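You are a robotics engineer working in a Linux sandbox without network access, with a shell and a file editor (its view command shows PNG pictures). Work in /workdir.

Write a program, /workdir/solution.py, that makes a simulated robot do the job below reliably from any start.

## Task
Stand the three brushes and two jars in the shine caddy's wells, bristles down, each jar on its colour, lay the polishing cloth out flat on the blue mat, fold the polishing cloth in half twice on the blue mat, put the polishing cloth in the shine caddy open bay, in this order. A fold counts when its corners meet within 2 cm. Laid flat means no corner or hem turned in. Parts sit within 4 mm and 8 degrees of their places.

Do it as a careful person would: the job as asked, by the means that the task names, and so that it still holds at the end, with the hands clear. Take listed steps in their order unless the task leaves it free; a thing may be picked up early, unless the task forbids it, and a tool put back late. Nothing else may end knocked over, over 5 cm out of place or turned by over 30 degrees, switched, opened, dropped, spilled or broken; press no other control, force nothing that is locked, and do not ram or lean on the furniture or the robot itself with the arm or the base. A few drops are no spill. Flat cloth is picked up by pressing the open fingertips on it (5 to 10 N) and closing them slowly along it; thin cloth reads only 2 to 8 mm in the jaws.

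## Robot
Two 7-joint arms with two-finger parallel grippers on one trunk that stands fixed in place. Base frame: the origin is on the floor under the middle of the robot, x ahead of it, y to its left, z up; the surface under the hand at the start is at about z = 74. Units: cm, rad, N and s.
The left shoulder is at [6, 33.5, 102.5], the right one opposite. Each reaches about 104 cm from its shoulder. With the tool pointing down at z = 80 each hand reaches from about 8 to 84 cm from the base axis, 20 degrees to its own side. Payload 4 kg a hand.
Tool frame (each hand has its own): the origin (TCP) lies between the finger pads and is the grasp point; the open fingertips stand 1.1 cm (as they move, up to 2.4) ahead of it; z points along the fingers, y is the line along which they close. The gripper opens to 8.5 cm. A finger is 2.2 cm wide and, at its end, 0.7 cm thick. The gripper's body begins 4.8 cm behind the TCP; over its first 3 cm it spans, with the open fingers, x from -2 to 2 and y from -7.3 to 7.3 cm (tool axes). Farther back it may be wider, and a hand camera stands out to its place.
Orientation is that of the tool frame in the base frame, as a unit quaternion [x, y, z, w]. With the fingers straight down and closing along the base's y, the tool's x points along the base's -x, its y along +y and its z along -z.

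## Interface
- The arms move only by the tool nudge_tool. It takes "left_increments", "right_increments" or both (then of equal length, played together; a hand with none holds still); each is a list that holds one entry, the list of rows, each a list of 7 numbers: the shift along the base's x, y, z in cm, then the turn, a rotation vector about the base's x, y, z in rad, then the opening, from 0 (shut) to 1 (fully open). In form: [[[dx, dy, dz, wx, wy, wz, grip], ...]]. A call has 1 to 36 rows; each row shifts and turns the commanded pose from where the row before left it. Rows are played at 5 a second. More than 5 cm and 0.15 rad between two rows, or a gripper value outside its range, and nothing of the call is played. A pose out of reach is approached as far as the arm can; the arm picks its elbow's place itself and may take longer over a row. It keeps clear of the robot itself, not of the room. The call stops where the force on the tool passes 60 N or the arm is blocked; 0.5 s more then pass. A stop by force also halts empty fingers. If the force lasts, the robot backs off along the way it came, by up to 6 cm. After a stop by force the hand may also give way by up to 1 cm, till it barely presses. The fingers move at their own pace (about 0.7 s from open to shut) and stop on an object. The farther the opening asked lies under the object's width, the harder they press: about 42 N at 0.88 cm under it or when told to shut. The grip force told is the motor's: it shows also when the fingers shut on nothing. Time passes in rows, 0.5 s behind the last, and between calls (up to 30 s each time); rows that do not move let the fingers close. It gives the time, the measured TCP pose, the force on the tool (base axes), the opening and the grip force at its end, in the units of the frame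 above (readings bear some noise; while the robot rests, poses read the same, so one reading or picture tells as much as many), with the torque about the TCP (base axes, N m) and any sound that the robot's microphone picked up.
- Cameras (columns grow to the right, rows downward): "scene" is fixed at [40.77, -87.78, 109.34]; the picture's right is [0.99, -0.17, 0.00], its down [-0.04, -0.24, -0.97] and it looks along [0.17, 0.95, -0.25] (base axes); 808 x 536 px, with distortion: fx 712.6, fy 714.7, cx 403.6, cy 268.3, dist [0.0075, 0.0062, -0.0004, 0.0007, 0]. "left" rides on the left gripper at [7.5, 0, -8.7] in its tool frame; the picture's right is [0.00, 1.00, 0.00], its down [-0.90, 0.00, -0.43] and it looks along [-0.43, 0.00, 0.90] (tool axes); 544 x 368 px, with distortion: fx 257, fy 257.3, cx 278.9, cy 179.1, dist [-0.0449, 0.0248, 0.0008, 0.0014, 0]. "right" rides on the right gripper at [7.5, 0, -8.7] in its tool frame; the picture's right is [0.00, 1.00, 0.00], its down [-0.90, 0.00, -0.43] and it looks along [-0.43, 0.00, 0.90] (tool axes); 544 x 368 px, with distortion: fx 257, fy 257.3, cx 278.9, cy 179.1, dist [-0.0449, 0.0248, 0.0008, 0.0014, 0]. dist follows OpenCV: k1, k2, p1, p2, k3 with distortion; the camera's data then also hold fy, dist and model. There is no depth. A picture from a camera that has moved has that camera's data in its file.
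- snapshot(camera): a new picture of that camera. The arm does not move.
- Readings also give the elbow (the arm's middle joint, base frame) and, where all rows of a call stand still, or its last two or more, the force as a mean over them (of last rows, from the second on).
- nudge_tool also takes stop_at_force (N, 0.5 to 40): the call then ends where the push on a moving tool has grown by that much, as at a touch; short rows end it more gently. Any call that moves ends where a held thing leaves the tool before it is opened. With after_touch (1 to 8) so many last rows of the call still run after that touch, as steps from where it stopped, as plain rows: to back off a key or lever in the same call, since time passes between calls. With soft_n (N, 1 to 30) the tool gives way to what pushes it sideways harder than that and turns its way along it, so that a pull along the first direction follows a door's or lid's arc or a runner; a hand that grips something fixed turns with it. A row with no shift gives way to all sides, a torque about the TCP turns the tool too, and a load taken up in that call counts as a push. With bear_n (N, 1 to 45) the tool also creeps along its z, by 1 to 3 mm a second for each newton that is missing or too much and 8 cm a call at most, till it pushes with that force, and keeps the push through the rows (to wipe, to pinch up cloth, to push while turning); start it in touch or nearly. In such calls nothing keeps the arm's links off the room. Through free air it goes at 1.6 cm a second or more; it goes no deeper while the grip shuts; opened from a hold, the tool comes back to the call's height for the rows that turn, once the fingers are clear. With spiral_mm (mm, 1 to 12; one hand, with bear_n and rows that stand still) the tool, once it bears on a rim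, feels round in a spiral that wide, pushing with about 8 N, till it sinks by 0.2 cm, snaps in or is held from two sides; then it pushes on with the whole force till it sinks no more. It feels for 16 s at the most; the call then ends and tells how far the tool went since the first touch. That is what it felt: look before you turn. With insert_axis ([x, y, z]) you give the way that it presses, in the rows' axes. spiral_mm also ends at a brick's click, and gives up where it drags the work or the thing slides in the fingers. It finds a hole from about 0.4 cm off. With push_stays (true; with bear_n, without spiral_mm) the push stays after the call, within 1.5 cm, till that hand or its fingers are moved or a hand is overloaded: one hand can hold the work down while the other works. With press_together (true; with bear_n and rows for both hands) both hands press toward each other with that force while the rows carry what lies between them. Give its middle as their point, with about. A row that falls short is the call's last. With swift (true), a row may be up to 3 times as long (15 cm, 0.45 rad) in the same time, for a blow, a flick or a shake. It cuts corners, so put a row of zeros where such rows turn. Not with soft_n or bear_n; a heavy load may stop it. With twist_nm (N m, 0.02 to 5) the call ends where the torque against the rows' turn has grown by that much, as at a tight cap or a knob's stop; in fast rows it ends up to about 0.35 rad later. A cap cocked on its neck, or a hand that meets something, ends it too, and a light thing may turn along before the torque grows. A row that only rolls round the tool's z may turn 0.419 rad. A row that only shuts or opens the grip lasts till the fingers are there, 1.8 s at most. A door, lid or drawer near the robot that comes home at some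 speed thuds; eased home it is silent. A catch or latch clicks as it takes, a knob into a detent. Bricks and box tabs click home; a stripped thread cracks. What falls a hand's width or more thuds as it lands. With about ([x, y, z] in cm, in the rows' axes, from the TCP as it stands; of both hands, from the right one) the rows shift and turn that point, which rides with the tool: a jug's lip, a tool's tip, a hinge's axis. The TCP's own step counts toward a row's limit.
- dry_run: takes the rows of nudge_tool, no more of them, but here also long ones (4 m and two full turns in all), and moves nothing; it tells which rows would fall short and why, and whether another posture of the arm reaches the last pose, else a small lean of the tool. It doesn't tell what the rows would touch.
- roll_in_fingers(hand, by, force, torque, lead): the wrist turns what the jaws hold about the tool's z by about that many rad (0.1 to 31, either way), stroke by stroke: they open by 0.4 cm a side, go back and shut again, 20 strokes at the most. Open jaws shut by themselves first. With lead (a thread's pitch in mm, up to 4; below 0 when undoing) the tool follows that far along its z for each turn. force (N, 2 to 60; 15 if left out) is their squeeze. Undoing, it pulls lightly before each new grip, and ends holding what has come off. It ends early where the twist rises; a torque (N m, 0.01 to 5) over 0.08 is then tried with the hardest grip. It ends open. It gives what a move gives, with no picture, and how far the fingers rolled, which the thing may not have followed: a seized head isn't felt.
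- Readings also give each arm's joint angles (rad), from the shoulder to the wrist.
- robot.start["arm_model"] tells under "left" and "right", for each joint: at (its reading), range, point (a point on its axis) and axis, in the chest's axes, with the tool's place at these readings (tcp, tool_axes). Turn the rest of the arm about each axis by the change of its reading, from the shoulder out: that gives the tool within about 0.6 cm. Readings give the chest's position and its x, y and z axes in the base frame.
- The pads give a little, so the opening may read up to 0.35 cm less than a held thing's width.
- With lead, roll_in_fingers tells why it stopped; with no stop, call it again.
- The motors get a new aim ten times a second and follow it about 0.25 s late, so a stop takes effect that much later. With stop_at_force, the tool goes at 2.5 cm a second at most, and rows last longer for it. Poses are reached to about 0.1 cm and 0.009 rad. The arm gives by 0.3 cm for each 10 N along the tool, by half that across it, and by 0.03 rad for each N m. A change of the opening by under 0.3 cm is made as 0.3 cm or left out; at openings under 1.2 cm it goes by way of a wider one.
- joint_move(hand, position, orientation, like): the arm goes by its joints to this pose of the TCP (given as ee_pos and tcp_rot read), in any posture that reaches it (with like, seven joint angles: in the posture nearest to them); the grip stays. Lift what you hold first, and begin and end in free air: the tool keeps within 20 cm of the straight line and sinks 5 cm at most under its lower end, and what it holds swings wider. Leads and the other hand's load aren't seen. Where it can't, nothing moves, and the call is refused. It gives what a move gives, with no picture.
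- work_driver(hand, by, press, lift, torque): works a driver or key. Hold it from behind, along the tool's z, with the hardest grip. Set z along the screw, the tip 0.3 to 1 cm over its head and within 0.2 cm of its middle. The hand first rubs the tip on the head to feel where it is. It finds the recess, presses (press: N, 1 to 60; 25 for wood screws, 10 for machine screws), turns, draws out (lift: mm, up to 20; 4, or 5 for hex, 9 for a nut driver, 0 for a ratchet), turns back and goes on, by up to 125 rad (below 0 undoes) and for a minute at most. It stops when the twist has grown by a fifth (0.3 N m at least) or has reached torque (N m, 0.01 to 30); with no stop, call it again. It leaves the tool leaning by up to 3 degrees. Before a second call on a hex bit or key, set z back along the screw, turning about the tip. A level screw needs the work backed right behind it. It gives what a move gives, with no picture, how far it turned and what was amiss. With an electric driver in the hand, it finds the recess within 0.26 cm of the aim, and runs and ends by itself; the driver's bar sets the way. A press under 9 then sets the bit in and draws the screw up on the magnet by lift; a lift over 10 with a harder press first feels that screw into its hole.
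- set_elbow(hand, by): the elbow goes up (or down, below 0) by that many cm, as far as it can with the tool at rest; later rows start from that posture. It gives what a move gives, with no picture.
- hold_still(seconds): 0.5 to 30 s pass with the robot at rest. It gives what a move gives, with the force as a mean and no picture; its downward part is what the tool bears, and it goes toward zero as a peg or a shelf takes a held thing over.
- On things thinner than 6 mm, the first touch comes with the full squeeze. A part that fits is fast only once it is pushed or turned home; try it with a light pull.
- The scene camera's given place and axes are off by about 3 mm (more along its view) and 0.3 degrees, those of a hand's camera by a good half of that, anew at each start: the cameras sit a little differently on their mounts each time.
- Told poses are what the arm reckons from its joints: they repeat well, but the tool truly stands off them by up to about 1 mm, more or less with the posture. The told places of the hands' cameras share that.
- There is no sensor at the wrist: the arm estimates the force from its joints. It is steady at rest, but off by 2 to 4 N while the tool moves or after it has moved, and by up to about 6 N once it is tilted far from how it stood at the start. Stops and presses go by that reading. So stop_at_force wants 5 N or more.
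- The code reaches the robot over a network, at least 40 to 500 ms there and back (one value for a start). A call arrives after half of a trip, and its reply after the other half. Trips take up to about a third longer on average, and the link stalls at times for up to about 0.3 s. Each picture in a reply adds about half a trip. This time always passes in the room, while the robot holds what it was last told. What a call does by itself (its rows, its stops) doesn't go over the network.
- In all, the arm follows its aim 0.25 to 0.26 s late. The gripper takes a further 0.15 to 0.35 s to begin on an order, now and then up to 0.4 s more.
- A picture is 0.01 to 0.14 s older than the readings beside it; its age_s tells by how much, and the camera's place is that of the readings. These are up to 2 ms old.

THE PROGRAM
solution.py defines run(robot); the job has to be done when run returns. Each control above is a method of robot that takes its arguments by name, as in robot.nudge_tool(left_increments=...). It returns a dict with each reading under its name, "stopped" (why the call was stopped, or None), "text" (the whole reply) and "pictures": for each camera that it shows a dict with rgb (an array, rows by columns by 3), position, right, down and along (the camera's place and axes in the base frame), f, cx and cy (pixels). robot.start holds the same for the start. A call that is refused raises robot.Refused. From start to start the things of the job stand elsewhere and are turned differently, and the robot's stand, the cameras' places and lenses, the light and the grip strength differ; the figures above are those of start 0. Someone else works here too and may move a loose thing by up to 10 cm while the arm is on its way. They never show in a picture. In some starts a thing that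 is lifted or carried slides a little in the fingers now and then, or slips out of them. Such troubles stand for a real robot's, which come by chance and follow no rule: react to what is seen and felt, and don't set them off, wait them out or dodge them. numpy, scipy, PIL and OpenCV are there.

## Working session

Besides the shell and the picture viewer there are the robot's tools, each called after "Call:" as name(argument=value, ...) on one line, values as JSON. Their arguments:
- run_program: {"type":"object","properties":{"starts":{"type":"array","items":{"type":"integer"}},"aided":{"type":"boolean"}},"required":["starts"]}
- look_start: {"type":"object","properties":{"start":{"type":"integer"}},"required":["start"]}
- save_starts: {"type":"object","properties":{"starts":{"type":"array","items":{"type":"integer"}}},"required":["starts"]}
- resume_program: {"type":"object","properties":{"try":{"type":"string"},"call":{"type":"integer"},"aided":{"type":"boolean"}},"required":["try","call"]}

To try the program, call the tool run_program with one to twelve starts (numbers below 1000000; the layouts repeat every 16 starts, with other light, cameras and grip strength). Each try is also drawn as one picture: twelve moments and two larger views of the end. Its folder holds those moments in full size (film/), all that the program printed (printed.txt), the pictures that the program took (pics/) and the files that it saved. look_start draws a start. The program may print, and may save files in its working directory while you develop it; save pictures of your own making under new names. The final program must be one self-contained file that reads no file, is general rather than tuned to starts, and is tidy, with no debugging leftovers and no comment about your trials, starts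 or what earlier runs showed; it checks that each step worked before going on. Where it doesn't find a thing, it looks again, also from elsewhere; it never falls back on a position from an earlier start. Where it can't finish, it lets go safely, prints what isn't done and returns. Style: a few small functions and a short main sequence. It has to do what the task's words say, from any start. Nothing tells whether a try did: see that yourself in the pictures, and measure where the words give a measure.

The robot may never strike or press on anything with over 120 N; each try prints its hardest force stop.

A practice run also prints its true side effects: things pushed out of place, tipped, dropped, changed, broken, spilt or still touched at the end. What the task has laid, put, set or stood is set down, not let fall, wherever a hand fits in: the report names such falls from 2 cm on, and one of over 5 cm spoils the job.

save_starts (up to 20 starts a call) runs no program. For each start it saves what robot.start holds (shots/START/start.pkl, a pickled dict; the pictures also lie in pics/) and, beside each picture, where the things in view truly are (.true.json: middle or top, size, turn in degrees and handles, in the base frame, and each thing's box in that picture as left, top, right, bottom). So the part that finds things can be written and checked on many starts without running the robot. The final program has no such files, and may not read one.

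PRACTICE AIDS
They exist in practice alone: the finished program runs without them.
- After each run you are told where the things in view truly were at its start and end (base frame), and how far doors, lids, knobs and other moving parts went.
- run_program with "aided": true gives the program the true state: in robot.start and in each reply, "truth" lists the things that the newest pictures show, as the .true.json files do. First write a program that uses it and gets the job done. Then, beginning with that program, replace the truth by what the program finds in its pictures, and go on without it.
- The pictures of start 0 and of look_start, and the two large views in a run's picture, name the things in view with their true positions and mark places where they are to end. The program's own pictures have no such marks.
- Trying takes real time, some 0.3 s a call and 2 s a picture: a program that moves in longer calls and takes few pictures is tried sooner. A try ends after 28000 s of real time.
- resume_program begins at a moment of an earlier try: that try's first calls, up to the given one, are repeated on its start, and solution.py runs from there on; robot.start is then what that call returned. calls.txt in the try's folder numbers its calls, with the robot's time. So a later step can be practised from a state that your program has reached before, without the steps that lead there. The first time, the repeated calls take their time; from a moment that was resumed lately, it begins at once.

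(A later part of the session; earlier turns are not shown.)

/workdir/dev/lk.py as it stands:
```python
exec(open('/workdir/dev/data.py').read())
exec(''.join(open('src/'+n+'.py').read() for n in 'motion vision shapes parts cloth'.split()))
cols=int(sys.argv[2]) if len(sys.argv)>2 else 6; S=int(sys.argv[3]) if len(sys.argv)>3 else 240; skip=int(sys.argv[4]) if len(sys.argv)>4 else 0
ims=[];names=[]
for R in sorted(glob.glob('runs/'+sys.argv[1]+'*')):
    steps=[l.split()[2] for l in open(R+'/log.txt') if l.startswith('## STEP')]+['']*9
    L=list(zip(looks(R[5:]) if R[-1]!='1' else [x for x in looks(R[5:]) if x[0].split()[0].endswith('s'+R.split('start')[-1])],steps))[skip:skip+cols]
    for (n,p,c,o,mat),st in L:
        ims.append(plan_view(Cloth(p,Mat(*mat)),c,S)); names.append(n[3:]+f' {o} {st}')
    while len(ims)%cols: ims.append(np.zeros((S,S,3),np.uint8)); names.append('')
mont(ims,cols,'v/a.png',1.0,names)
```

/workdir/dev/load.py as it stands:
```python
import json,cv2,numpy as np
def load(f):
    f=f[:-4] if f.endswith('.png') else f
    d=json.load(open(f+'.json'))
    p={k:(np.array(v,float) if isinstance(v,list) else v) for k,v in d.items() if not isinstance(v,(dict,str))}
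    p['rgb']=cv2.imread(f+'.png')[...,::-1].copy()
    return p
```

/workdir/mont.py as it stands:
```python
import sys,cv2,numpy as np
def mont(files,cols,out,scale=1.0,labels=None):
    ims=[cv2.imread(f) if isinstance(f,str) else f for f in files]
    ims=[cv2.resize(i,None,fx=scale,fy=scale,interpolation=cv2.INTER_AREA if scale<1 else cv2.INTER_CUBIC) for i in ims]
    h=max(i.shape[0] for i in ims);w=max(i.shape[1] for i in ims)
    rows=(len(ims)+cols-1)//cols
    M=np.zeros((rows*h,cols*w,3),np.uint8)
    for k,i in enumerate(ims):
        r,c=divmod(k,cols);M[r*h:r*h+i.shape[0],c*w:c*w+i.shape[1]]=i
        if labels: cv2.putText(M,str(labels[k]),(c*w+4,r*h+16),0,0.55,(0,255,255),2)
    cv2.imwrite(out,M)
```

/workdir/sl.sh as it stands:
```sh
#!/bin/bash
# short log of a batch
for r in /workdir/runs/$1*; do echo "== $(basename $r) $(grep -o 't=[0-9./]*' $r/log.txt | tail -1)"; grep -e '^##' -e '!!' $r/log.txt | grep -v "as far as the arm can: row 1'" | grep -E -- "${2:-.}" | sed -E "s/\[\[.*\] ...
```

View /workdir/v/b.png

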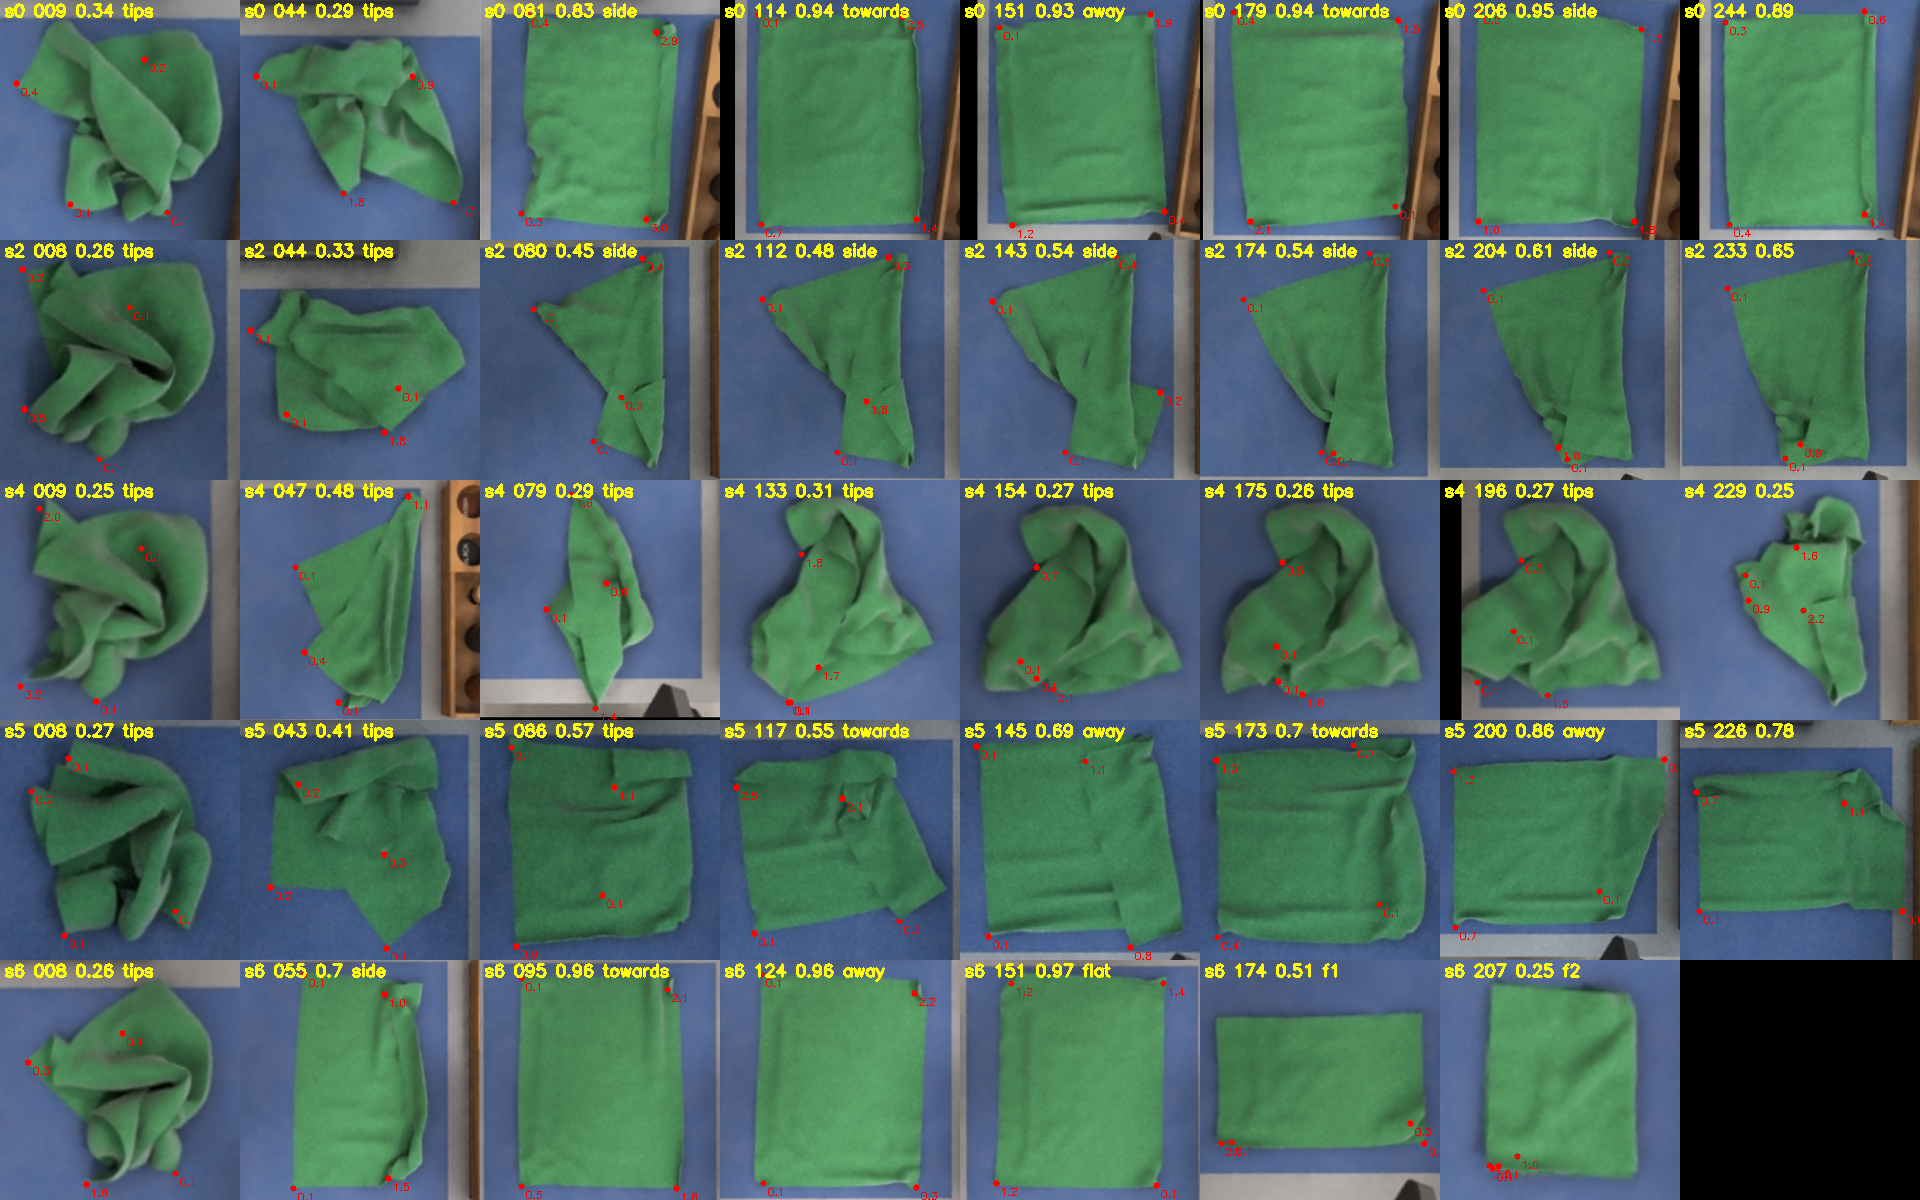

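View /workdir/v/a.png

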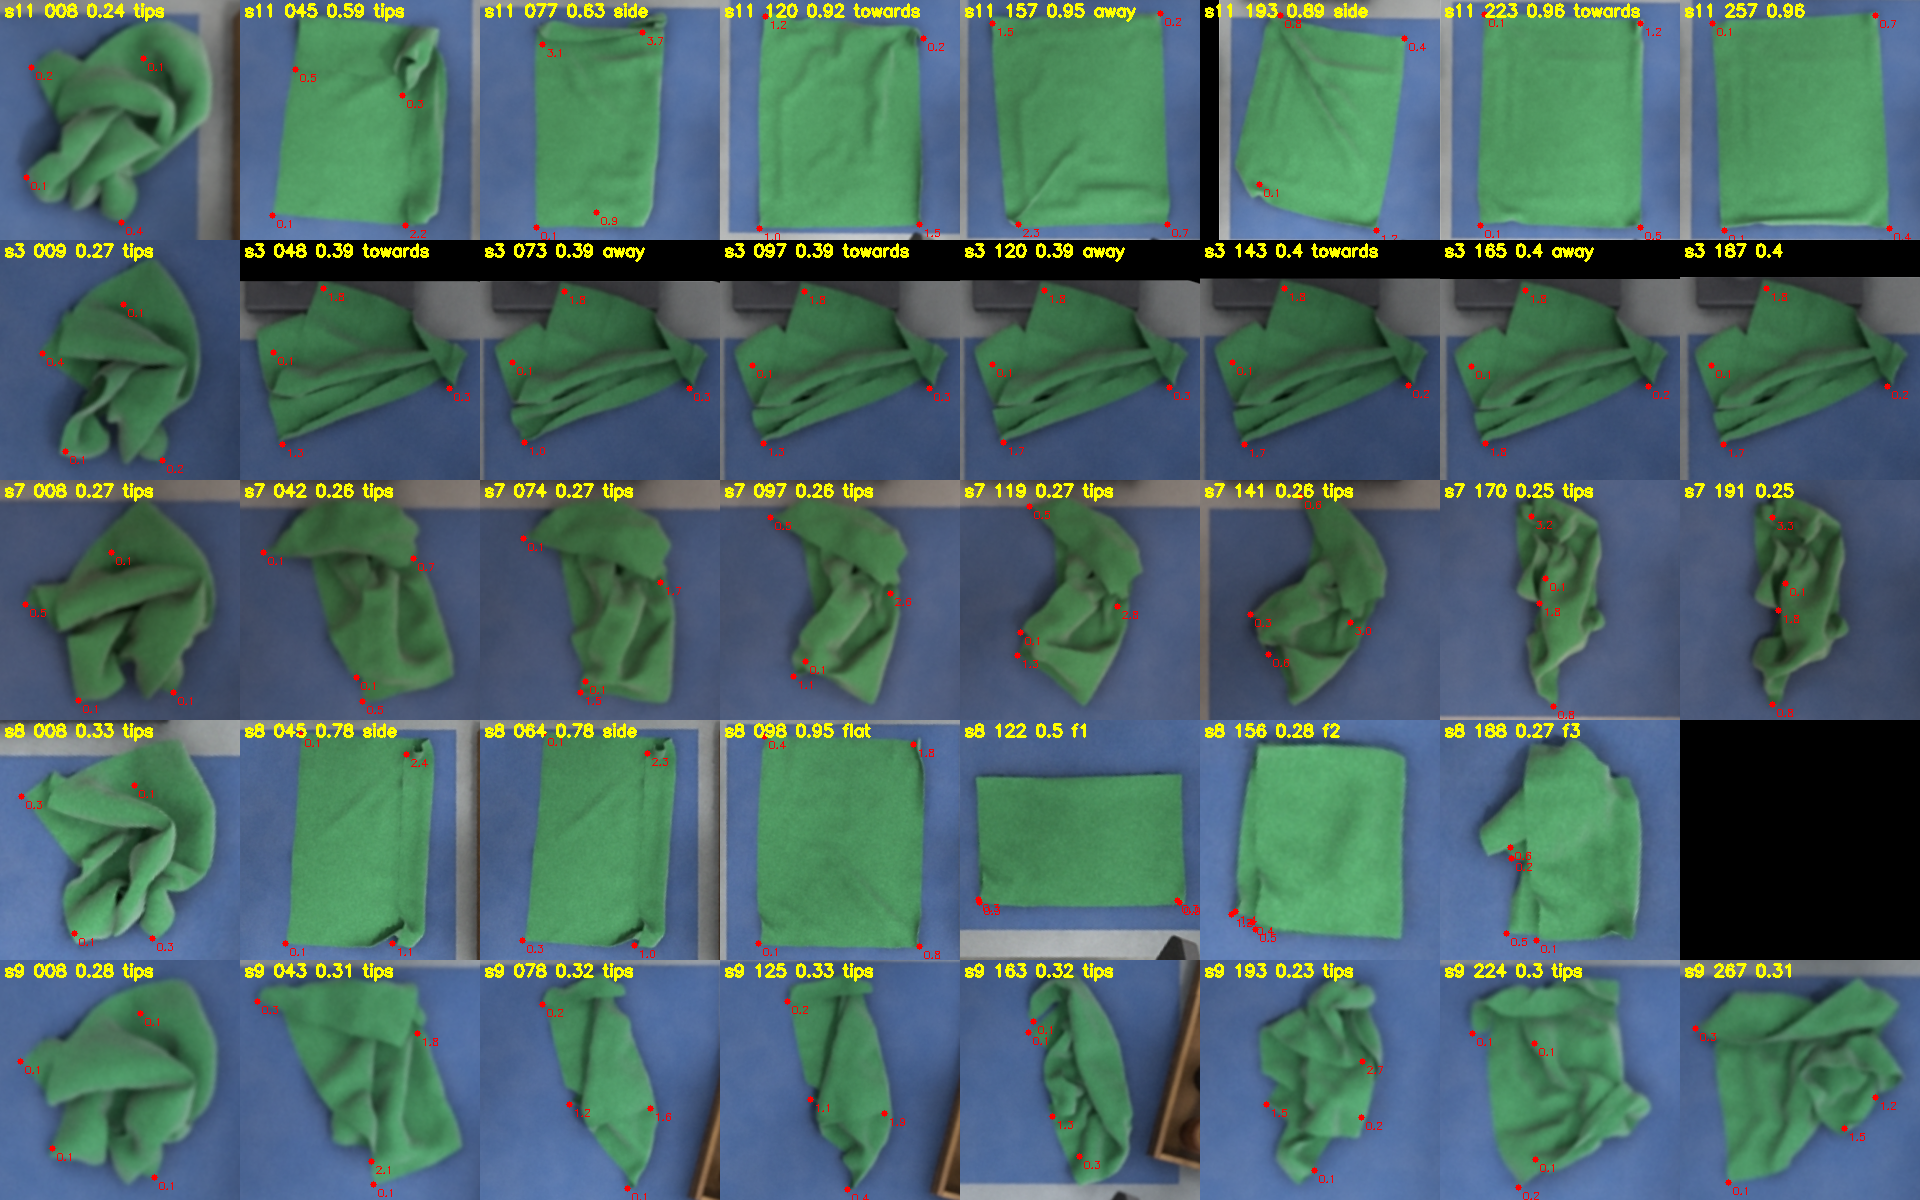

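```bash
cd /workdir && sed -n '/^def take(/,$p' dev/cloth_v4.py; ./sl.sh 046 'look|STEP|trouble|FAIL|hang|edge' 700
```

```text
def take(arms, hand, mat, tip, inward, turn, grips):
    """Looks at a tip of the cloth from close by and tries the grips, each an offset from it and an opening."""
    arms.raise_elbows([hand])
    for offset, gap in grips:
        reach(arms, {hand: (None, None, gap)}, {hand: (tcp_over(tip + offset, turn, gap) + 3 * UP - 7 * turn.apply(UP), turn)})
        tip = Cloth(arms.look(hand), mat).tip_along(-inward, tip)
        print("   tip", tip.round(1), inward.round(2), angles(turn).round())
        if pinch(arms, hand, tip + offset, turn, gap, 0.15, 3.5):
            return
    raise Failed("the cloth could not be pinched")


def take_tip(arms, hand, mat, tip, inward):
    """Pinches a tip of the cloth from its two sides."""
    turn = pinch_turn(hand, tip, inward)
    if turn is None:
        raise Failed("the cloth lies out of reach")
    take(arms, hand, mat, tip, inward, turn, [(1.3 * inward, 3.2), (1.7 * inward, 3.6), (2.2 * inward, 4.2)])


def take_hem(arms, hand, mat, corner, along):
    """Pinches across the near hem where it starts at the corner, so that the cloth leaves the fingers flat."""
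    ahead = SIDE[hand] * np.array([-along[1], along[0]])
    grips = [(0.9 * along + 0.6 * ahead, 3.4), (1.2 * along + 1.6 * ahead, 3.4), (1.6 * along + 2.2 * ahead, 4.2)]
    take(arms, hand, mat, corner, unit(along + ahead), aim(bearing(along), 25), grips)


def pair(centre, span, left, right, line=90):
    """Both hands with the given turns, their fingertips this far apart along a line through the centre."""
    half = at(span / 2 * heading(line), 0)
    return {"left": tips_at(centre + half, left), "right": tips_at(centre - half, right)}


def abreast(centre, span, lean=40):
    """Both hands side by side, pointing ahead."""
    return pair(centre, span, aim(-25, lean), aim(25, lean))


def facing(centre, span, tilt):
    """Both hands side by side with their pads in one plane, which is tilted away from the robot."""
    return pair(centre, span, aim(-90, 25, tilt), aim(90, 25, -tilt))


def held_span(arms):
    return np.linalg.norm(fingertips(arms, "left") - fingertips(arms, "right"))


def stretch(arms, centre, slack_span, full_span):
    """Brings both hands side by side and draws them apart until the cloth is taut; the span reached."""
    reach(arms, abreast(centre, slack_span), ease=True)
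    reach(arms, abreast(centre, full_span), step=0.4, stop_at_force=5)
    return held_span(arms)


def trail(arms, hand, mat):
    """Lets the cloth hang from one hand and draws it over the mat, so that its lowest corner trails."""
    side = SIDE[hand]
    reach(arms, {hand: (at(arms.place[hand], max(arms.place[hand][2], MAT + 17)),), OTHER[hand]: park(OTHER[hand], mat)})
    reach(arms, {hand: (mat.above(-13, -8 * side, 45), aim(-45 * side, 45))}, ease=True, rest=4)
    reach(arms, {hand: (mat.above(-8, -5 * side, 38),)}, {hand: (mat.above(16, 9 * side, 16), aim(-40 * side, 42))}, step=2)
    return unit([29, 17 * side])


def set_down(arms, mat):
    """Lays whatever the hands still hold on the mat and opens them."""
    holders = [hand for hand in HANDS if holds_cloth(arms, hand)][:1]
    others = [hand for hand in HANDS if hand not in holders]
    arms.move({hand: (None, None, 4.5) for hand in others}, rest=1)
    arms.move({hand: (at(arms.place[hand][:2] + [-3, 6 * SIDE[hand]], max(arms.place[hand][2], MAT + 20)),) for hand in others})
    for hand in holders:
        arms.move({hand: (mat.above(-10, 0, 40), aim(-30 * SIDE[hand], 40))}, {hand: (mat.above(10, 0, 15),)}, {hand: (mat.above(10, 0, 4),)}, step=2)
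        arms.move({hand: (None, None, 4.5)}, rest=1)
        arms.move({hand: (mat.above(0, 0, 20),)})
    arms.raise_elbows()


# ---------------------------------------------------------------- laying the cloth out

def take_neatest_corner(arms, mat, cloth, tried):
    for tip in cloth.outline[np.argsort(cloth.flaws(cloth.outline))]:
        hand = "left" if tip[1] > mat.middle[1] - 4 else "right"
        if apart(tip, tried, 4) and pinch_turn(hand, tip, cloth.inward(tip)) is not None:
            print("## neatest", tip, cloth.flaws(tip))
            tried.append(tip)
            reach(arms, {OTHER[hand]: park(OTHER[hand], mat)})
            take_tip(arms, hand, mat, tip, cloth.inward(tip))
            return hand
    raise Failed("the cloth lies out of reach")


def take_diagonal(arms, mat, holder):
    """From one tip in a hand to two opposite corners, one in each hand; the span between them."""
    for _ in range(4):
        way, taker = trail(arms, holder, mat), OTHER[holder]
        yaw = -45 * SIDE[taker]
        reach(arms, {taker: (mat.above(-7, 0, 24) - at(8 * heading(yaw), 0), aim(yaw, 28), OPEN)})
        cloth = Cloth(arms.look(taker), mat)
        tip = cloth.tip_along(-way)
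        length = np.linalg.norm(fingertips(arms, holder) - at(tip, MAT))
        mark(arms, f"trailed {length:.1f} flaws {cloth.flaws(tip):.2f}")
        if length < 20:
            raise Failed("the cloth hangs doubled")
        take_tip(arms, taker, mat, tip, cloth.inward(tip))
        span = stretch(arms, mat.above(2, 0, 25), min(length, 33), 43)
        mark(arms, f"diagonal {span:.1f}")
        if span > 36.8:
            return span
        arms.move({holder: (None, None, 4.0)}, rest=1)
        holder = taker
    raise Failed("the cloth does not open")


def take_long_edge(arms, mat, span):
    """From the diagonal to the two corners of a long edge: the right hand changes to a side corner."""
    reach(arms, abreast(mat.above(15, 0, 22), span - 2, 42), ease=True, rest=2)
    reach(arms, abreast(mat.above(11, 0, 17), span - 2, 42), abreast(mat.above(-3, 0, 8.5), span - 3, 42),
          abreast(mat.above(-13, 0, 7), min(span - 3, 34), 45), step=2)
    mark(arms, "laid diagonal")
    let_go(arms, ["right"])
    cloth = Cloth(survey(arms, "right", mat.middle + [2, -3], 26), mat)
    tip = cloth.tip_along(heading(-24))
    mark(arms, f"hand side {tip} {cloth.flaws(tip):.2f}")
    take_tip(arms, "right", mat, tip, cloth.inward(tip))
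    mark(arms, "took side")


def lay_sideways(arms, mat):
    """Draws the cloth from left to right over the mat by the long edge held, the right hand's side nearest."""
    span = stretch(arms, mat.above(0, 0, 32), 20, 33) - 0.8
    mark(arms, f"edge {span:.1f}")
    if span < 21.5:
        raise Failed("the hands do not hold a long edge")
    start = mat.left + 0.5 - mat.middle[1]

    def pose(aside, height, line=0):
        return pair(mat.above(span / 2 - 13, aside, height), span, aim(-20, 42), aim(45, 40), line)

    reach(arms, pose(start / 2, 30, 45), pose(start - 1, 29), step=2.5)
    reach(arms, pose(start, 27), ease=True, rest=4)
    mark(arms, "hanging")
    reach(arms, pose(start, 23), pose(start - 4, 21.5), pose(-7, 6), pose(-10, 3.5), step=1.5)
    mark(arms, "laid sideways")
    let_go(arms, HANDS)


def lay_near_end(arms, mat, cloth):
    """Lifts the cloth by its two near corners and lays it out towards the robot."""
    corners = {hand: cloth.corner(-1, SIDE[hand]) for hand in HANDS}
    reach(arms, {"left": park("left", mat)})
    for hand in HANDS:
        take_hem(arms, hand, mat, corners[hand], unit(corners[OTHER[hand]] - corners[hand]))
    span = min(held_span(arms), HEM_SPAN - 1)
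    mark(arms, f"took near {held_span(arms):.1f} w {arms.width('left')} {arms.width('right')}")
    reach(arms, facing(mat.above(-8, 0, 14), span, 10), facing(mat.above(0, 0, 27), span, 25), facing(mat.above(6, 0, 37), span, 45), step=3)
    reach(arms, facing(mat.above(6, 0, 37), HEM_SPAN, 45), step=0.4, stop_at_force=5)
    span = held_span(arms) - 0.3
    reach(arms, facing(mat.above(18.5, 0, 35), span, 52), ease=True, rest=4, step=2)
    mark(arms, f"hanging {span:.1f}")
    reach(arms, facing(mat.above(18.5, 0, 31), span, 51), facing(mat.above(14.5, 0, 29.5), span, 46),
          facing(mat.above(0, 0, 15.5), span, 35), facing(mat.above(-12, 0, 3.5), span, 25),
          facing(mat.above(-15.6, 0, 1.2), span, 15), step=1.5)
    mark(arms, "laid near")
    let_go(arms, HANDS, 3)


def lies_flat(cloth):
    box = cv2.minAreaRect(cloth.outline.astype(np.float32))
    short, long = sorted(box[1])
    missing = [np.linalg.norm(cloth.outline - corner, axis=1).min() for corner in cv2.boxPoints(box)]
    print("## flat?", np.round(box[0], 1), round(short, 1), round(long, 1), round(box[2]), np.round(missing, 1), round(area(cloth.outline)))
    return (long > CLOTH_LONG - 1.2 and short > CLOTH_SHORT - 1.2 and max(missing) < 1.5
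            and area(cloth.outline) > 0.93 * CLOTH_LONG * CLOTH_SHORT)


def spread(arms, mat):
    """Opens the cloth and lays it flat with its long sides pointing away from the robot."""
    tried, relaid = [], 0
    for _ in range(4):
        try:
            cloth = look_at_cloth(arms, mat)
            mark(arms, "look")
            if lies_flat(cloth):
                return cloth
            near = [cloth.corner(-1, side) for side in (1, -1)]
            print("## near flaws", cloth.flaws(np.array(near)), np.linalg.norm(near[0] - near[1]))
            if area(cloth.outline) > 0.5 * CLOTH_LONG * CLOTH_SHORT and relaid < 2 and np.linalg.norm(near[0] - near[1]) > 18:
                relaid += 1
                lay_near_end(arms, mat, cloth)
            else:
                relaid = 0
                take_long_edge(arms, mat, take_diagonal(arms, mat, take_neatest_corner(arms, mat, cloth, tried)))
                lay_sideways(arms, mat)
        except Failed as trouble:
            print("## trouble", trouble)
            set_down(arms, mat)
    raise Failed("the cloth could not be laid flat")
== 046_start0 t=502.8/1227
look o0.34 ;trailed 31.1 flaws 0.87 {l:3, 2.0} o0.28 ;diagonal 39.5 {l:3, 2.0, r:1, 2.1} o0.15 ;laid diagonal {l:3, 2.1, r:1, 1.6} o0.47 ;took side {l:2, 0.4, r:1, 1.6} o0.46 ;edge 18.9 {l:2, 0.4, r:1, 2.1} o0.12 ;laid away {l:2, 0.4, r:1, 2.1} o0.69 ;look o0.72 ;took near 15.9 {l:3, 1.6, r:0, 4.9} o0.71 ;stretched 15.1 {l:3, 1.6, r:0, 5.9} o0.09 ;laid near {l:3, 1.5, r:0, 3.8} o0.77 ;look o0.78 ;took near 14.2 {l:3, 1.8, r:0, 2.9} o0.74 ;stretched 13.5 {l:3, 1.8, r:0, 3.4} o0.13 ;laid near {l:3, 1.9, r:0, 2.5} o0.7 ;look o0.73 ;took near 14.0 {l:3, 2.0, r:0, 3.2} o0.7 ;stretched 13.5 {l:3, 1.9, r:0, 3.3} o0.13 ;laid near {l:3, 1.9, r:0, 3.3} o0.69 ;look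 o0.71 ;trailed 35.7 flaws 0.62 {r:1, 

== 046_start2 t=628.4/1607
look o0.26 ;trailed 28.4 flaws 0.81 {r:2, 5.8} o0.22 ;diagonal 34.2 {l:0, 1.3, r:2, 5.9} o0.13 ;trailed 36.7 flaws 1.05 {l:0, 1.2} o0.32 ;diagonal 39.8 {l:0, 1.5, r:2, 1.1} o0.12 ;laid diagonal {l:0, 1.3, r:2, 1.1} o0.47 ;took side {l:1, 2.3, r:2, 1.1} o0.47 ;edge 19.1 {l:1, 2.3, r:2, 1.1} o0.1 ;laid away {l:1, 2.5, r:2, 1.1} o0.57 ;look o0.61 ;took near 6.6 {l:0, 2.0, r:3, 3.6} o0.56 ;trouble the cloth slipped out of the fingers;look o0.29 ;trailed 21.6 flaws 1.77 {r:3, 7.6} o0.16 ;diagonal 30.5 {l:0, 2.8, r:1, 6.9} o0.15 ;trailed 32.6 flaws 0.81 {l:0, 2.7} o0.3 ;diagonal 38.2 {l:0, 2.8, r:2, 2.2} o0.16 ;laid diagonal {l:0, 2.9, r:2, 2.1} o0.44 ;took side {l:0, 2.9, r:3, 1.1} o0.49 ;edge 19

== 046_start3 t=689.1/1874
look o0.27 ;trailed 32.1 flaws 0.20 {r:2, 6.1} o0.36 ;diagonal 35.5 {l:0, 1.3, r:2, 6.5} o0.15 ;laid diagonal {l:0, 1.2, r:2, 5.4} o0.48 ;took side {l:1, 1.1, r:2, 5.6} o0.5 ;edge 21.9 {l:1, 1.2, r:2, 6.5} o0.13 ;laid away {l:1, 1.1, r:2, 4.7} o0.73 ;look o0.75 ;took near 16.3 {l:0, 1.4, r:3, 3.4} o0.7 ;stretched 15.8 {l:0, 1.4, r:3, 5.3} o0.13 ;laid near {l:0, 1.3, r:3, 3.9} o0.72 ;look o0.74 ;took near 14.8 {l:0, 1.6, r:3, 3.3} o0.7 ;stretched 14.5 {l:0, 1.7, r:3, 5.4} o0.12 ;laid near {l:0, 1.5, r:3, 2.8} o0.68 ;look o0.71 ;took near 15.3 {l:0, 1.3, r:3, 2.9} o0.68 ;stretched 14.9 {l:0, 1.3, r:3, 3.4} o0.1 ;laid near {l:0, 1.3, r:3, 2.7} o0.69 ;look o0.7 ;trailed 22.7 flaws 2.12 {r:3, 2.4

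== 046_start5 t=598.5/1515
look o0.27 ;trailed 24.6 flaws 1.09 {l:0, 2.0} o0.23 ;diagonal 28.9 {l:0, 2.0, r:1, 3.1} o0.09 ;trailed 31.7 flaws 1.01 {r:1, 2.9} o0.29 ;diagonal 36.5 {l:3, 3.9, r:1, 2.9} o0.22 ;laid diagonal {l:3, 3.8, r:1, 3.0} o0.49 ;took side {l:3, 3.7, r:0, 0.9} o0.5 ;edge 16.1 {l:3, 3.8, r:0, 0.9} o0.09 ;laid away {l:3, 3.2, r:0, 0.9} o0.66 ;look o0.66 ;took near 15.6 {l:2, 2.6, r:1, 1.3} o0.64 ;stretched 15.7 {l:2, 3.2, r:1, 1.3} o0.14 ;laid near {l:2, 2.8, r:1, 1.5} o0.76 ;look o0.82 ;took near 18.6 {l:2, 2.2, r:1, 1.6} o0.77 ;stretched 18.4 {l:2, 2.7, r:1, 1.6} o0.13 ;laid near {l:2, 2.1, r:1, 1.6} o0.83 ;look o0.85 ;took near 19.0 {l:2, 2.4, r:1, 1.9} o0.8 ;stretched 18.3 {l:2, 2.3, r:1, 2.0} o0.

== 046_start6 t=238.8/541
look o0.26 ;trailed 28.4 flaws 0.18 {r:2, 5.4} o0.29 ;diagonal 33.8 {l:0, 2.2, r:2, 5.8} o0.11 ;trailed 34.9 flaws 0.42 {l:0, 2.1} o0.3 ;diagonal 40.3 {l:0, 2.0, r:2, 1.5} o0.12 ;laid diagonal {l:0, 2.1, r:2, 1.5} o0.5 ;took side {l:0, 2.1, r:3, 1.8} o0.48 ;edge 19.8 {l:0, 2.1, r:3, 1.8} o0.08 ;laid away {l:0, 2.1, r:3, 1.8} o0.81 ;look o0.82 ;took near 20.7 {l:1, 2.9, r:2, 1.3} o0.81 ;stretched 20.5 {l:1, 3.0, r:2, 1.2} o0.11 ;laid near {l:1, 2.9, r:2, 1.2} o0.94 ;look o0.95 ;

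== 046_start9 t=600.9/1609
look o0.28 ;trailed 25.1 flaws 0.20 {l:0, 2.0} o0.26 ;diagonal 38.9 {l:0, 2.1, r:2, 1.9} o0.16 ;laid diagonal {l:0, 2.0, r:2, 1.7} o0.44 ;took side {l:0, 2.0, r:3, 0.7} o0.42 ;edge 17.2 {l:0, 2.1, r:3, 0.6} o0.09 ;laid away {l:0, 2.1, r:3, 0.7} o0.72 ;look o0.75 ;took near 19.6 {l:1, 2.2, r:2, 2.3} o0.71 ;stretched 18.7 {l:1, 2.7, r:2, 2.3} o0.15 ;laid near {l:1, 2.1, r:2, 2.2} o0.85 ;look o0.88 ;took near 18.8 {l:1, 2.0, r:2, 2.0} o0.83 ;stretched 18.5 {l:1, 2.8, r:2, 1.9} o0.14 ;laid near {l:1, 2.1, r:2, 2.0} o0.84 ;look o0.86 ;took near 18.6 {l:1, 1.6, r:2, 2.1} o0.83 ;stretched 18.4 {l:1, 1.8, r:2, 2.2} o0.16 ;laid near {l:1, 1.7, r:2, 1.9} o0.84 ;look o0.84 ;trailed 24.3 flaws 0.67 {r:2
```

```bash
cd /workdir && python3 dev/lk.py '046' 7 250
```

```text
(no output)
```

View /workdir/v/a.png

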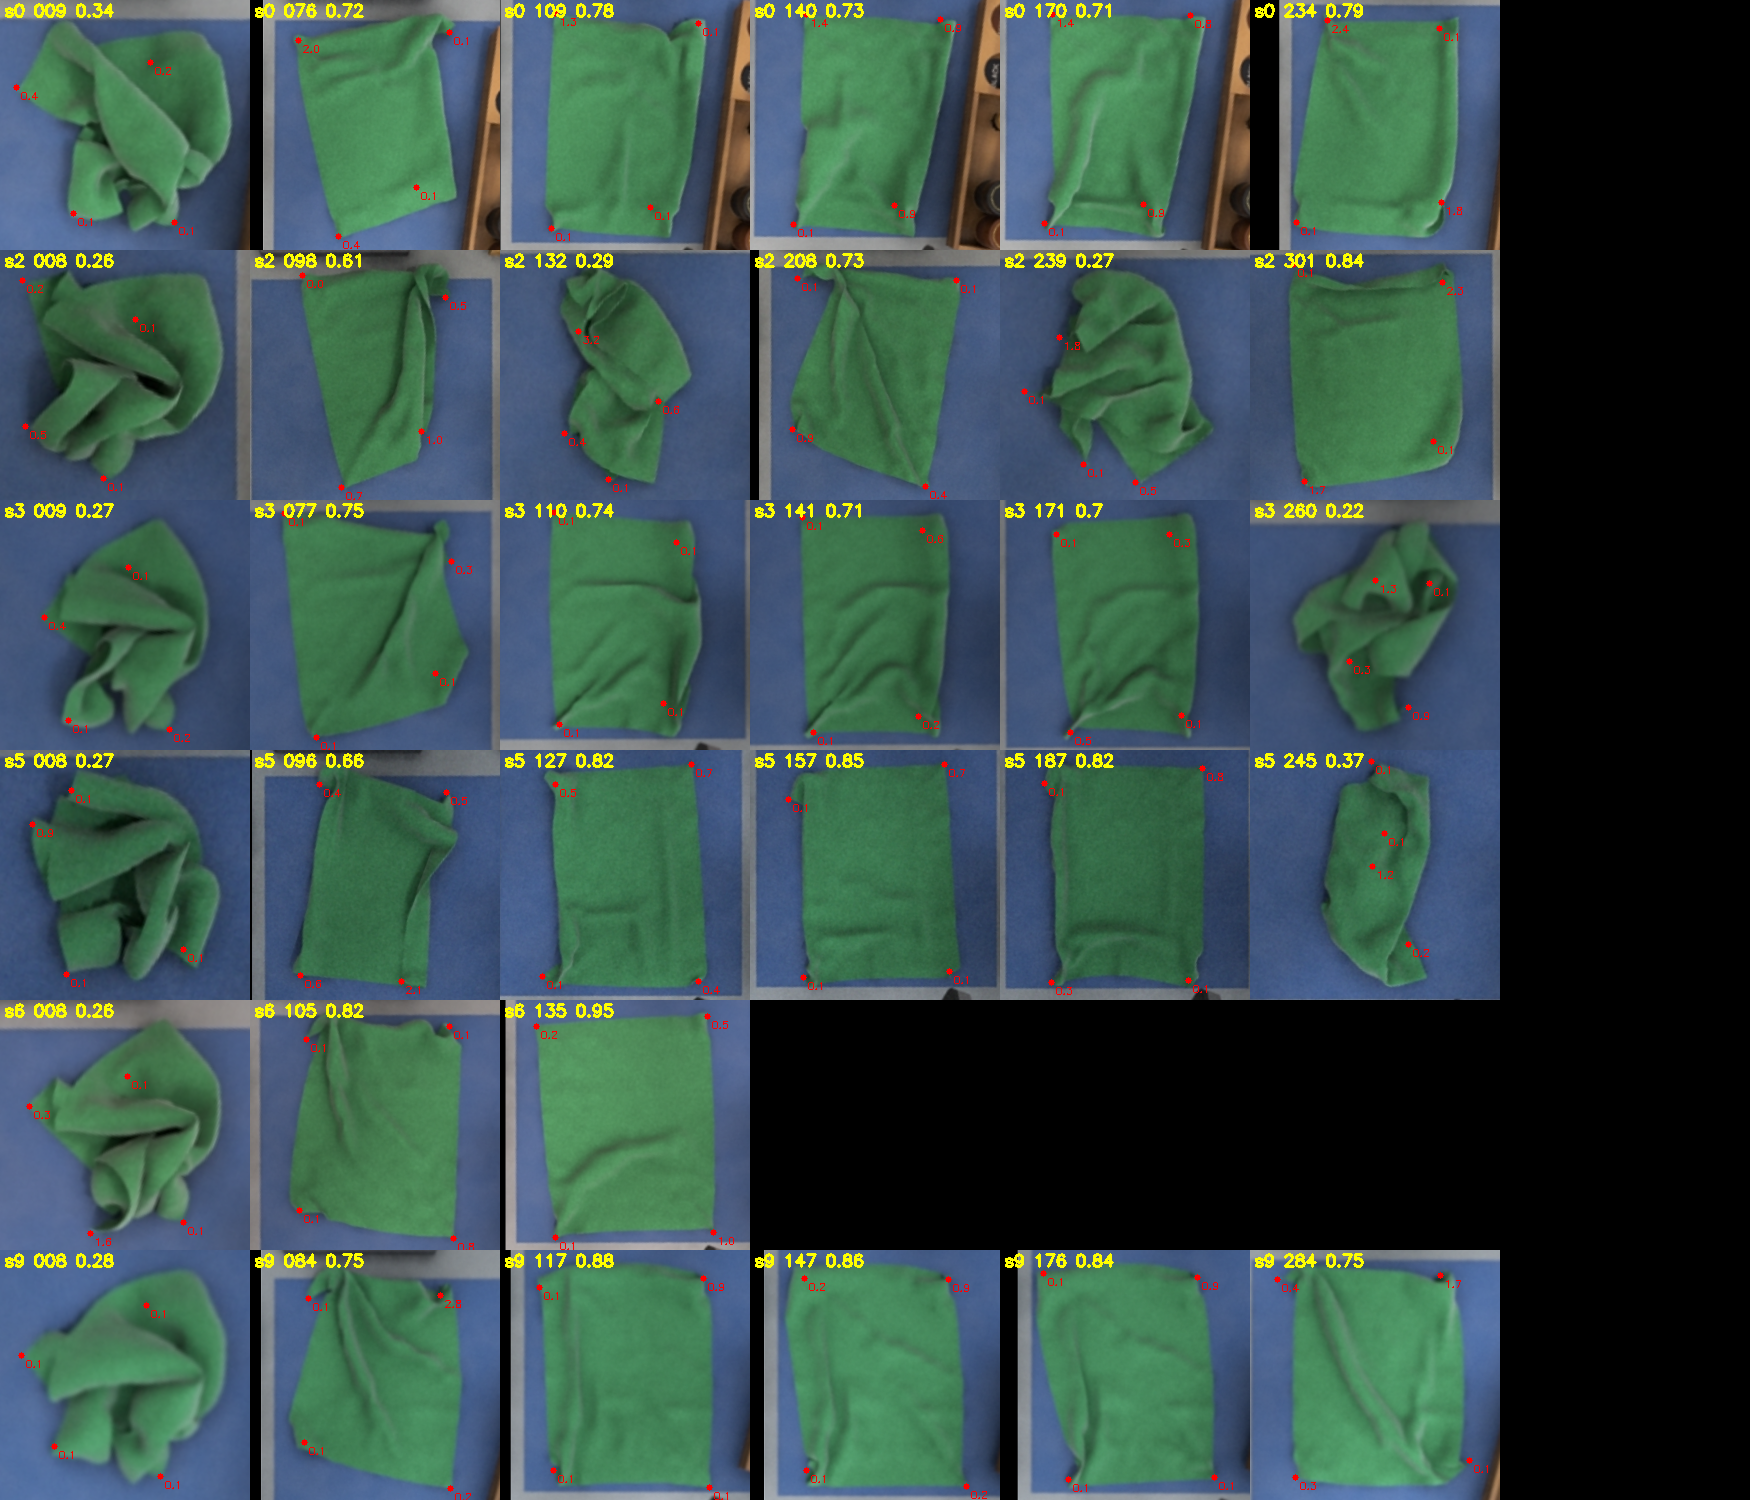

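```bash
cd /workdir && cat dev/sel.py; grep -n -e "## " runs/054_start8/log.txt | sed -n '14,60p' | cut -c1-220; ls runs/054_start6/pics/*.png | xargs -n1 basename | tr '\n' ' '
```

```text
"""python3 dev/sel.py run 'regex of marks' [cols] : montage of the pictures taken at the matching marks (scene) or just before (hand)."""
import sys,glob,os,re,cv2,numpy as np
sys.path[:0]=['.','dev']
exec(open('src/motion.py').read()+open('src/vision.py').read())
from load import *; from mont import *
ims=[];names=[]
cols=int(sys.argv[3]) if len(sys.argv)>3 else 5
per=int(sys.argv[4]) if len(sys.argv)>4 else cols
S=int(sys.argv[5]) if len(sys.argv)>5 else 280
for R in sorted(glob.glob('runs/'+sys.argv[1]+'*')):
    snaps=[];n0=len(ims)
    files=sorted([x for x in glob.glob(R+'/pics/*.png') if '000_' not in x],key=lambda x:int(os.path.basename(x).split('_')[0]))
    for l in open(R+'/log.txt'):
        m=re.match(r'\[(\d+)\] snap (\w+)',l)
        if m: snaps.append(m.group(2))
        if l.startswith('##') and re.search(sys.argv[2],l) and len(ims)-n0<per:
            k=len(snaps)-1
            if re.search('look|trailed|hand',l):
                while snaps[k]=='scene': k-=1
            f=files[k+len(files)-sum(1 for x in open(R+'/log.txt') if '] snap ' in x)]
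            p=load(f); m=green(p['rgb']).astype(np.uint8); m=cv2.morphologyEx(m,cv2.MORPH_OPEN,np.ones((5,5),np.uint8))
            n,lab,st,c=cv2.connectedComponentsWithStats(m)
            if n<2: continue
            x,y,w,h,_=st[1+np.argmax(st[1:,4])]; s=int(max(w,h)*1.15)+20
            ims.append(cv2.resize(cv2.getRectSubPix(p['rgb'],(s,s),(x+w/2,y+h/2))[...,::-1],(S,S),interpolation=cv2.INTER_CUBIC))
            names.append('s'+R.split('start')[-1]+' '+os.path.basename(f)[:3]+' '+l[3:].split('{')[0][:14])
    while (len(ims)-n0)%cols: ims.append(np.zeros((S,S,3),np.uint8)); names.append('')
mont(ims,cols,'v/a.png',1.0,names)
71:## w r 0.68
74:## trouble the cloth slipped out of the fingers
81:## look {} [[85.6, -7.6, 76.4], [56.0, -5.5, 75.1], [56.8, 11.7, 74.4], [88.6, 8.5, 74.2]] open 0.78 top 77.0 edges [29.7 17.2 32.  16.5]
82:## flat? [72.3 -0.6] [32.2 20.8 32.  20.3] [0.1 0.2 0.9 1. ] 0.5 -0.7 657
83:## doubts 5.0 1.1 3.1
84:## STEP side left
98:## w r 0.16
108:## w l 0.48
110:## took side 29.3 {'l': (3, 1.9), 'r': (2, 1.0)} [[86.1, -5.4, 76.1], [55.5, -4.0, 75.1], [57.5, 11.3, 78.8], [88.2, 9.0, 74.9]] open 0.75 top 78.8 edges [30.6 15.9 31.  14.6]
115:## hanging 28.8 {'l': (3, 1.9), 'r': (2, 0.9)} [[86.6, 19.3, 78.3], [56.0, 18.0, 77.2], [55.2, 20.5, 101.4], [85.7, 21.7, 100.5]] open 0.16 top 101.5 edges [30.6 24.3 30.5 22.3]
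123:## look {} [[87.3, 14.9, 74.5], [55.5, 15.8, 74.2], [55.0, -8.9, 74.9], [86.2, -8.0, 75.9]] open 0.95 top 75.9 edges [31.8 24.7 31.2 23. ]
124:## flat? [71.2  3.3] [32.2 25.2 31.9 25.1] [0.8 0.9 0.2 0.9] 0.2 -1.8 796
125:## STEP flat
136:## w l 0.2
142:## w r 0.2
146:## meet hang1 10=1.3 32=3.0 [[52.6, 14.7, 76.7], [53.2, 13.9, 77.6], [52.0, -10.0, 77.1], [54.0, -7.8, 77.1]] open 0.08
154:## look {} [[56.1, 15.6, 74.4], [55.8, 15.4, 74.4], [55.8, -10.0, 75.0], [56.0, -9.7, 74.4]] open 0.5 top 75.6 edges [ 0.4 25.4  0.7 25.3]
155:## STEP f1
156:## meet fold1 10=0.4 32=0.7 [[56.1, 15.6, 74.4], [55.8, 15.4, 74.4], [55.8, -10.0, 75.0], [56.0, -9.7, 74.4]] open 0.5
157:## box 1 [63.6  2.6] [16.1 26.  16.6 25.8] [0.  0.5 0.4 0. ] [16.7 26.3] 424
176:## w l 0.28
183:## w r 0.24
187:## meet hang2 10=1.7 20=2.3 21=1.9 30=0.5 31=1.4 32=1.8 [[57.4, 11.6, 75.8], [57.5, 11.2, 77.4], [56.1, 10.0, 76.8], [57.2, 11.2, 76.0]] open 0.11
191:## untwist left [1.267, 0.771, 0.321, 1.773, -2.073, -0.752, 1.403]
197:## look {} [[58.1, 7.6, 75.5], [57.1, 6.1, 74.5], [56.5, 5.8, 74.6], [57.8, 7.9, 75.3]] open 0.28 top 77.1 edges [2.1 0.7 2.6 0.5]
198:## STEP f2
199:## meet fold2 10=2.1 20=2.6 21=0.7 30=0.5 31=2.1 32=2.6 [[58.1, 7.6, 75.5], [57.1, 6.1, 74.5], [56.5, 5.8, 74.6], [57.8, 7.9, 75.3]] open 0.28
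200:## box 2 [64.5  0. ] [16.5 14.9 16.7 13.4] [0.7 1.4 0.2 0.7] [14.7 16.8] 229
212:## w l 0.16
219:## w r 0.0
226:## w r 0.2
230:## meet hang3 21=3.6 30=1.2 [[65.2, 7.1, 74.4], [56.1, 9.1, 81.2], [56.8, 9.7, 77.7], [64.0, 7.0, 74.2]] open 0.14
234:## untwist left [1.061, 0.597, 0.185, 2.073, 1.702, 0.527, -2.496]
240:## look {} [[65.2, 7.1, 74.7], [55.9, 4.5, 74.2], [56.6, 7.5, 74.6], [64.1, 7.0, 74.3]] open 0.27 top 78.4 edges [9.7 3.1 7.5 1.2]
241:## STEP f3
242:## meet moved 21=3.1 30=1.2 32=7.5 [[65.2, 7.1, 74.7], [55.9, 4.5, 74.2], [56.6, 7.5, 74.6], [64.1, 7.0, 74.3]] open 0.27
243:## box 3 [65.7  1.4] [19.6 12.8 18.8 15.5] [5.5 0.1 1.3 2.3] [16. 20.] 231
000_left.png 000_right.png 000_scene.png 005_left.png 008_left.png 009_scene.png 014_left.png 023_left.png 033_right.png 042_scene.png 047_scene.png 055_left.png 056_scene.png 062_right.png 072_left.png 078_scene.png 086_scene.png 095_left.png 096_scene.png 100_left.png 107_right.png 113_scene.png 117_scene.png 124_left.png 125_scene.png 129_left.png 136_right.png 141_scene.png 144_scene.png 151_left.png 152_scene.png 168_scene.png 174_left.png 175_scene.png 177_left.png 185_left.png 199_scene.png 207_left.png 208_scene.png 210_left.png 
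```

```bash
cd /workdir && python3 - <<'EOF'
import sys; sys.path[:0]=['.','dev']
import cv2, numpy as np
from mont import *
R='runs/054_start6/pics/'
fs=['100_left','107_right','129_left','136_right','177_left','185_left','210_left']
ims=[cv2.imread(R+f+'.png') for f in fs]
sc=[]
for f in ['096_scene','152_scene','175_scene','208_scene']:
    im=cv2.imread(R+f+'.png'); sc.append(cv2.resize(im[290:440,260:482],(544,368),interpolation=cv2.INTER_CUBIC))
mont(ims+sc+[np.zeros_like(ims[0])],3,'v/a.png',1.0,fs+['096','152','175','208',''])
EOF
```

```text
(no output)
```

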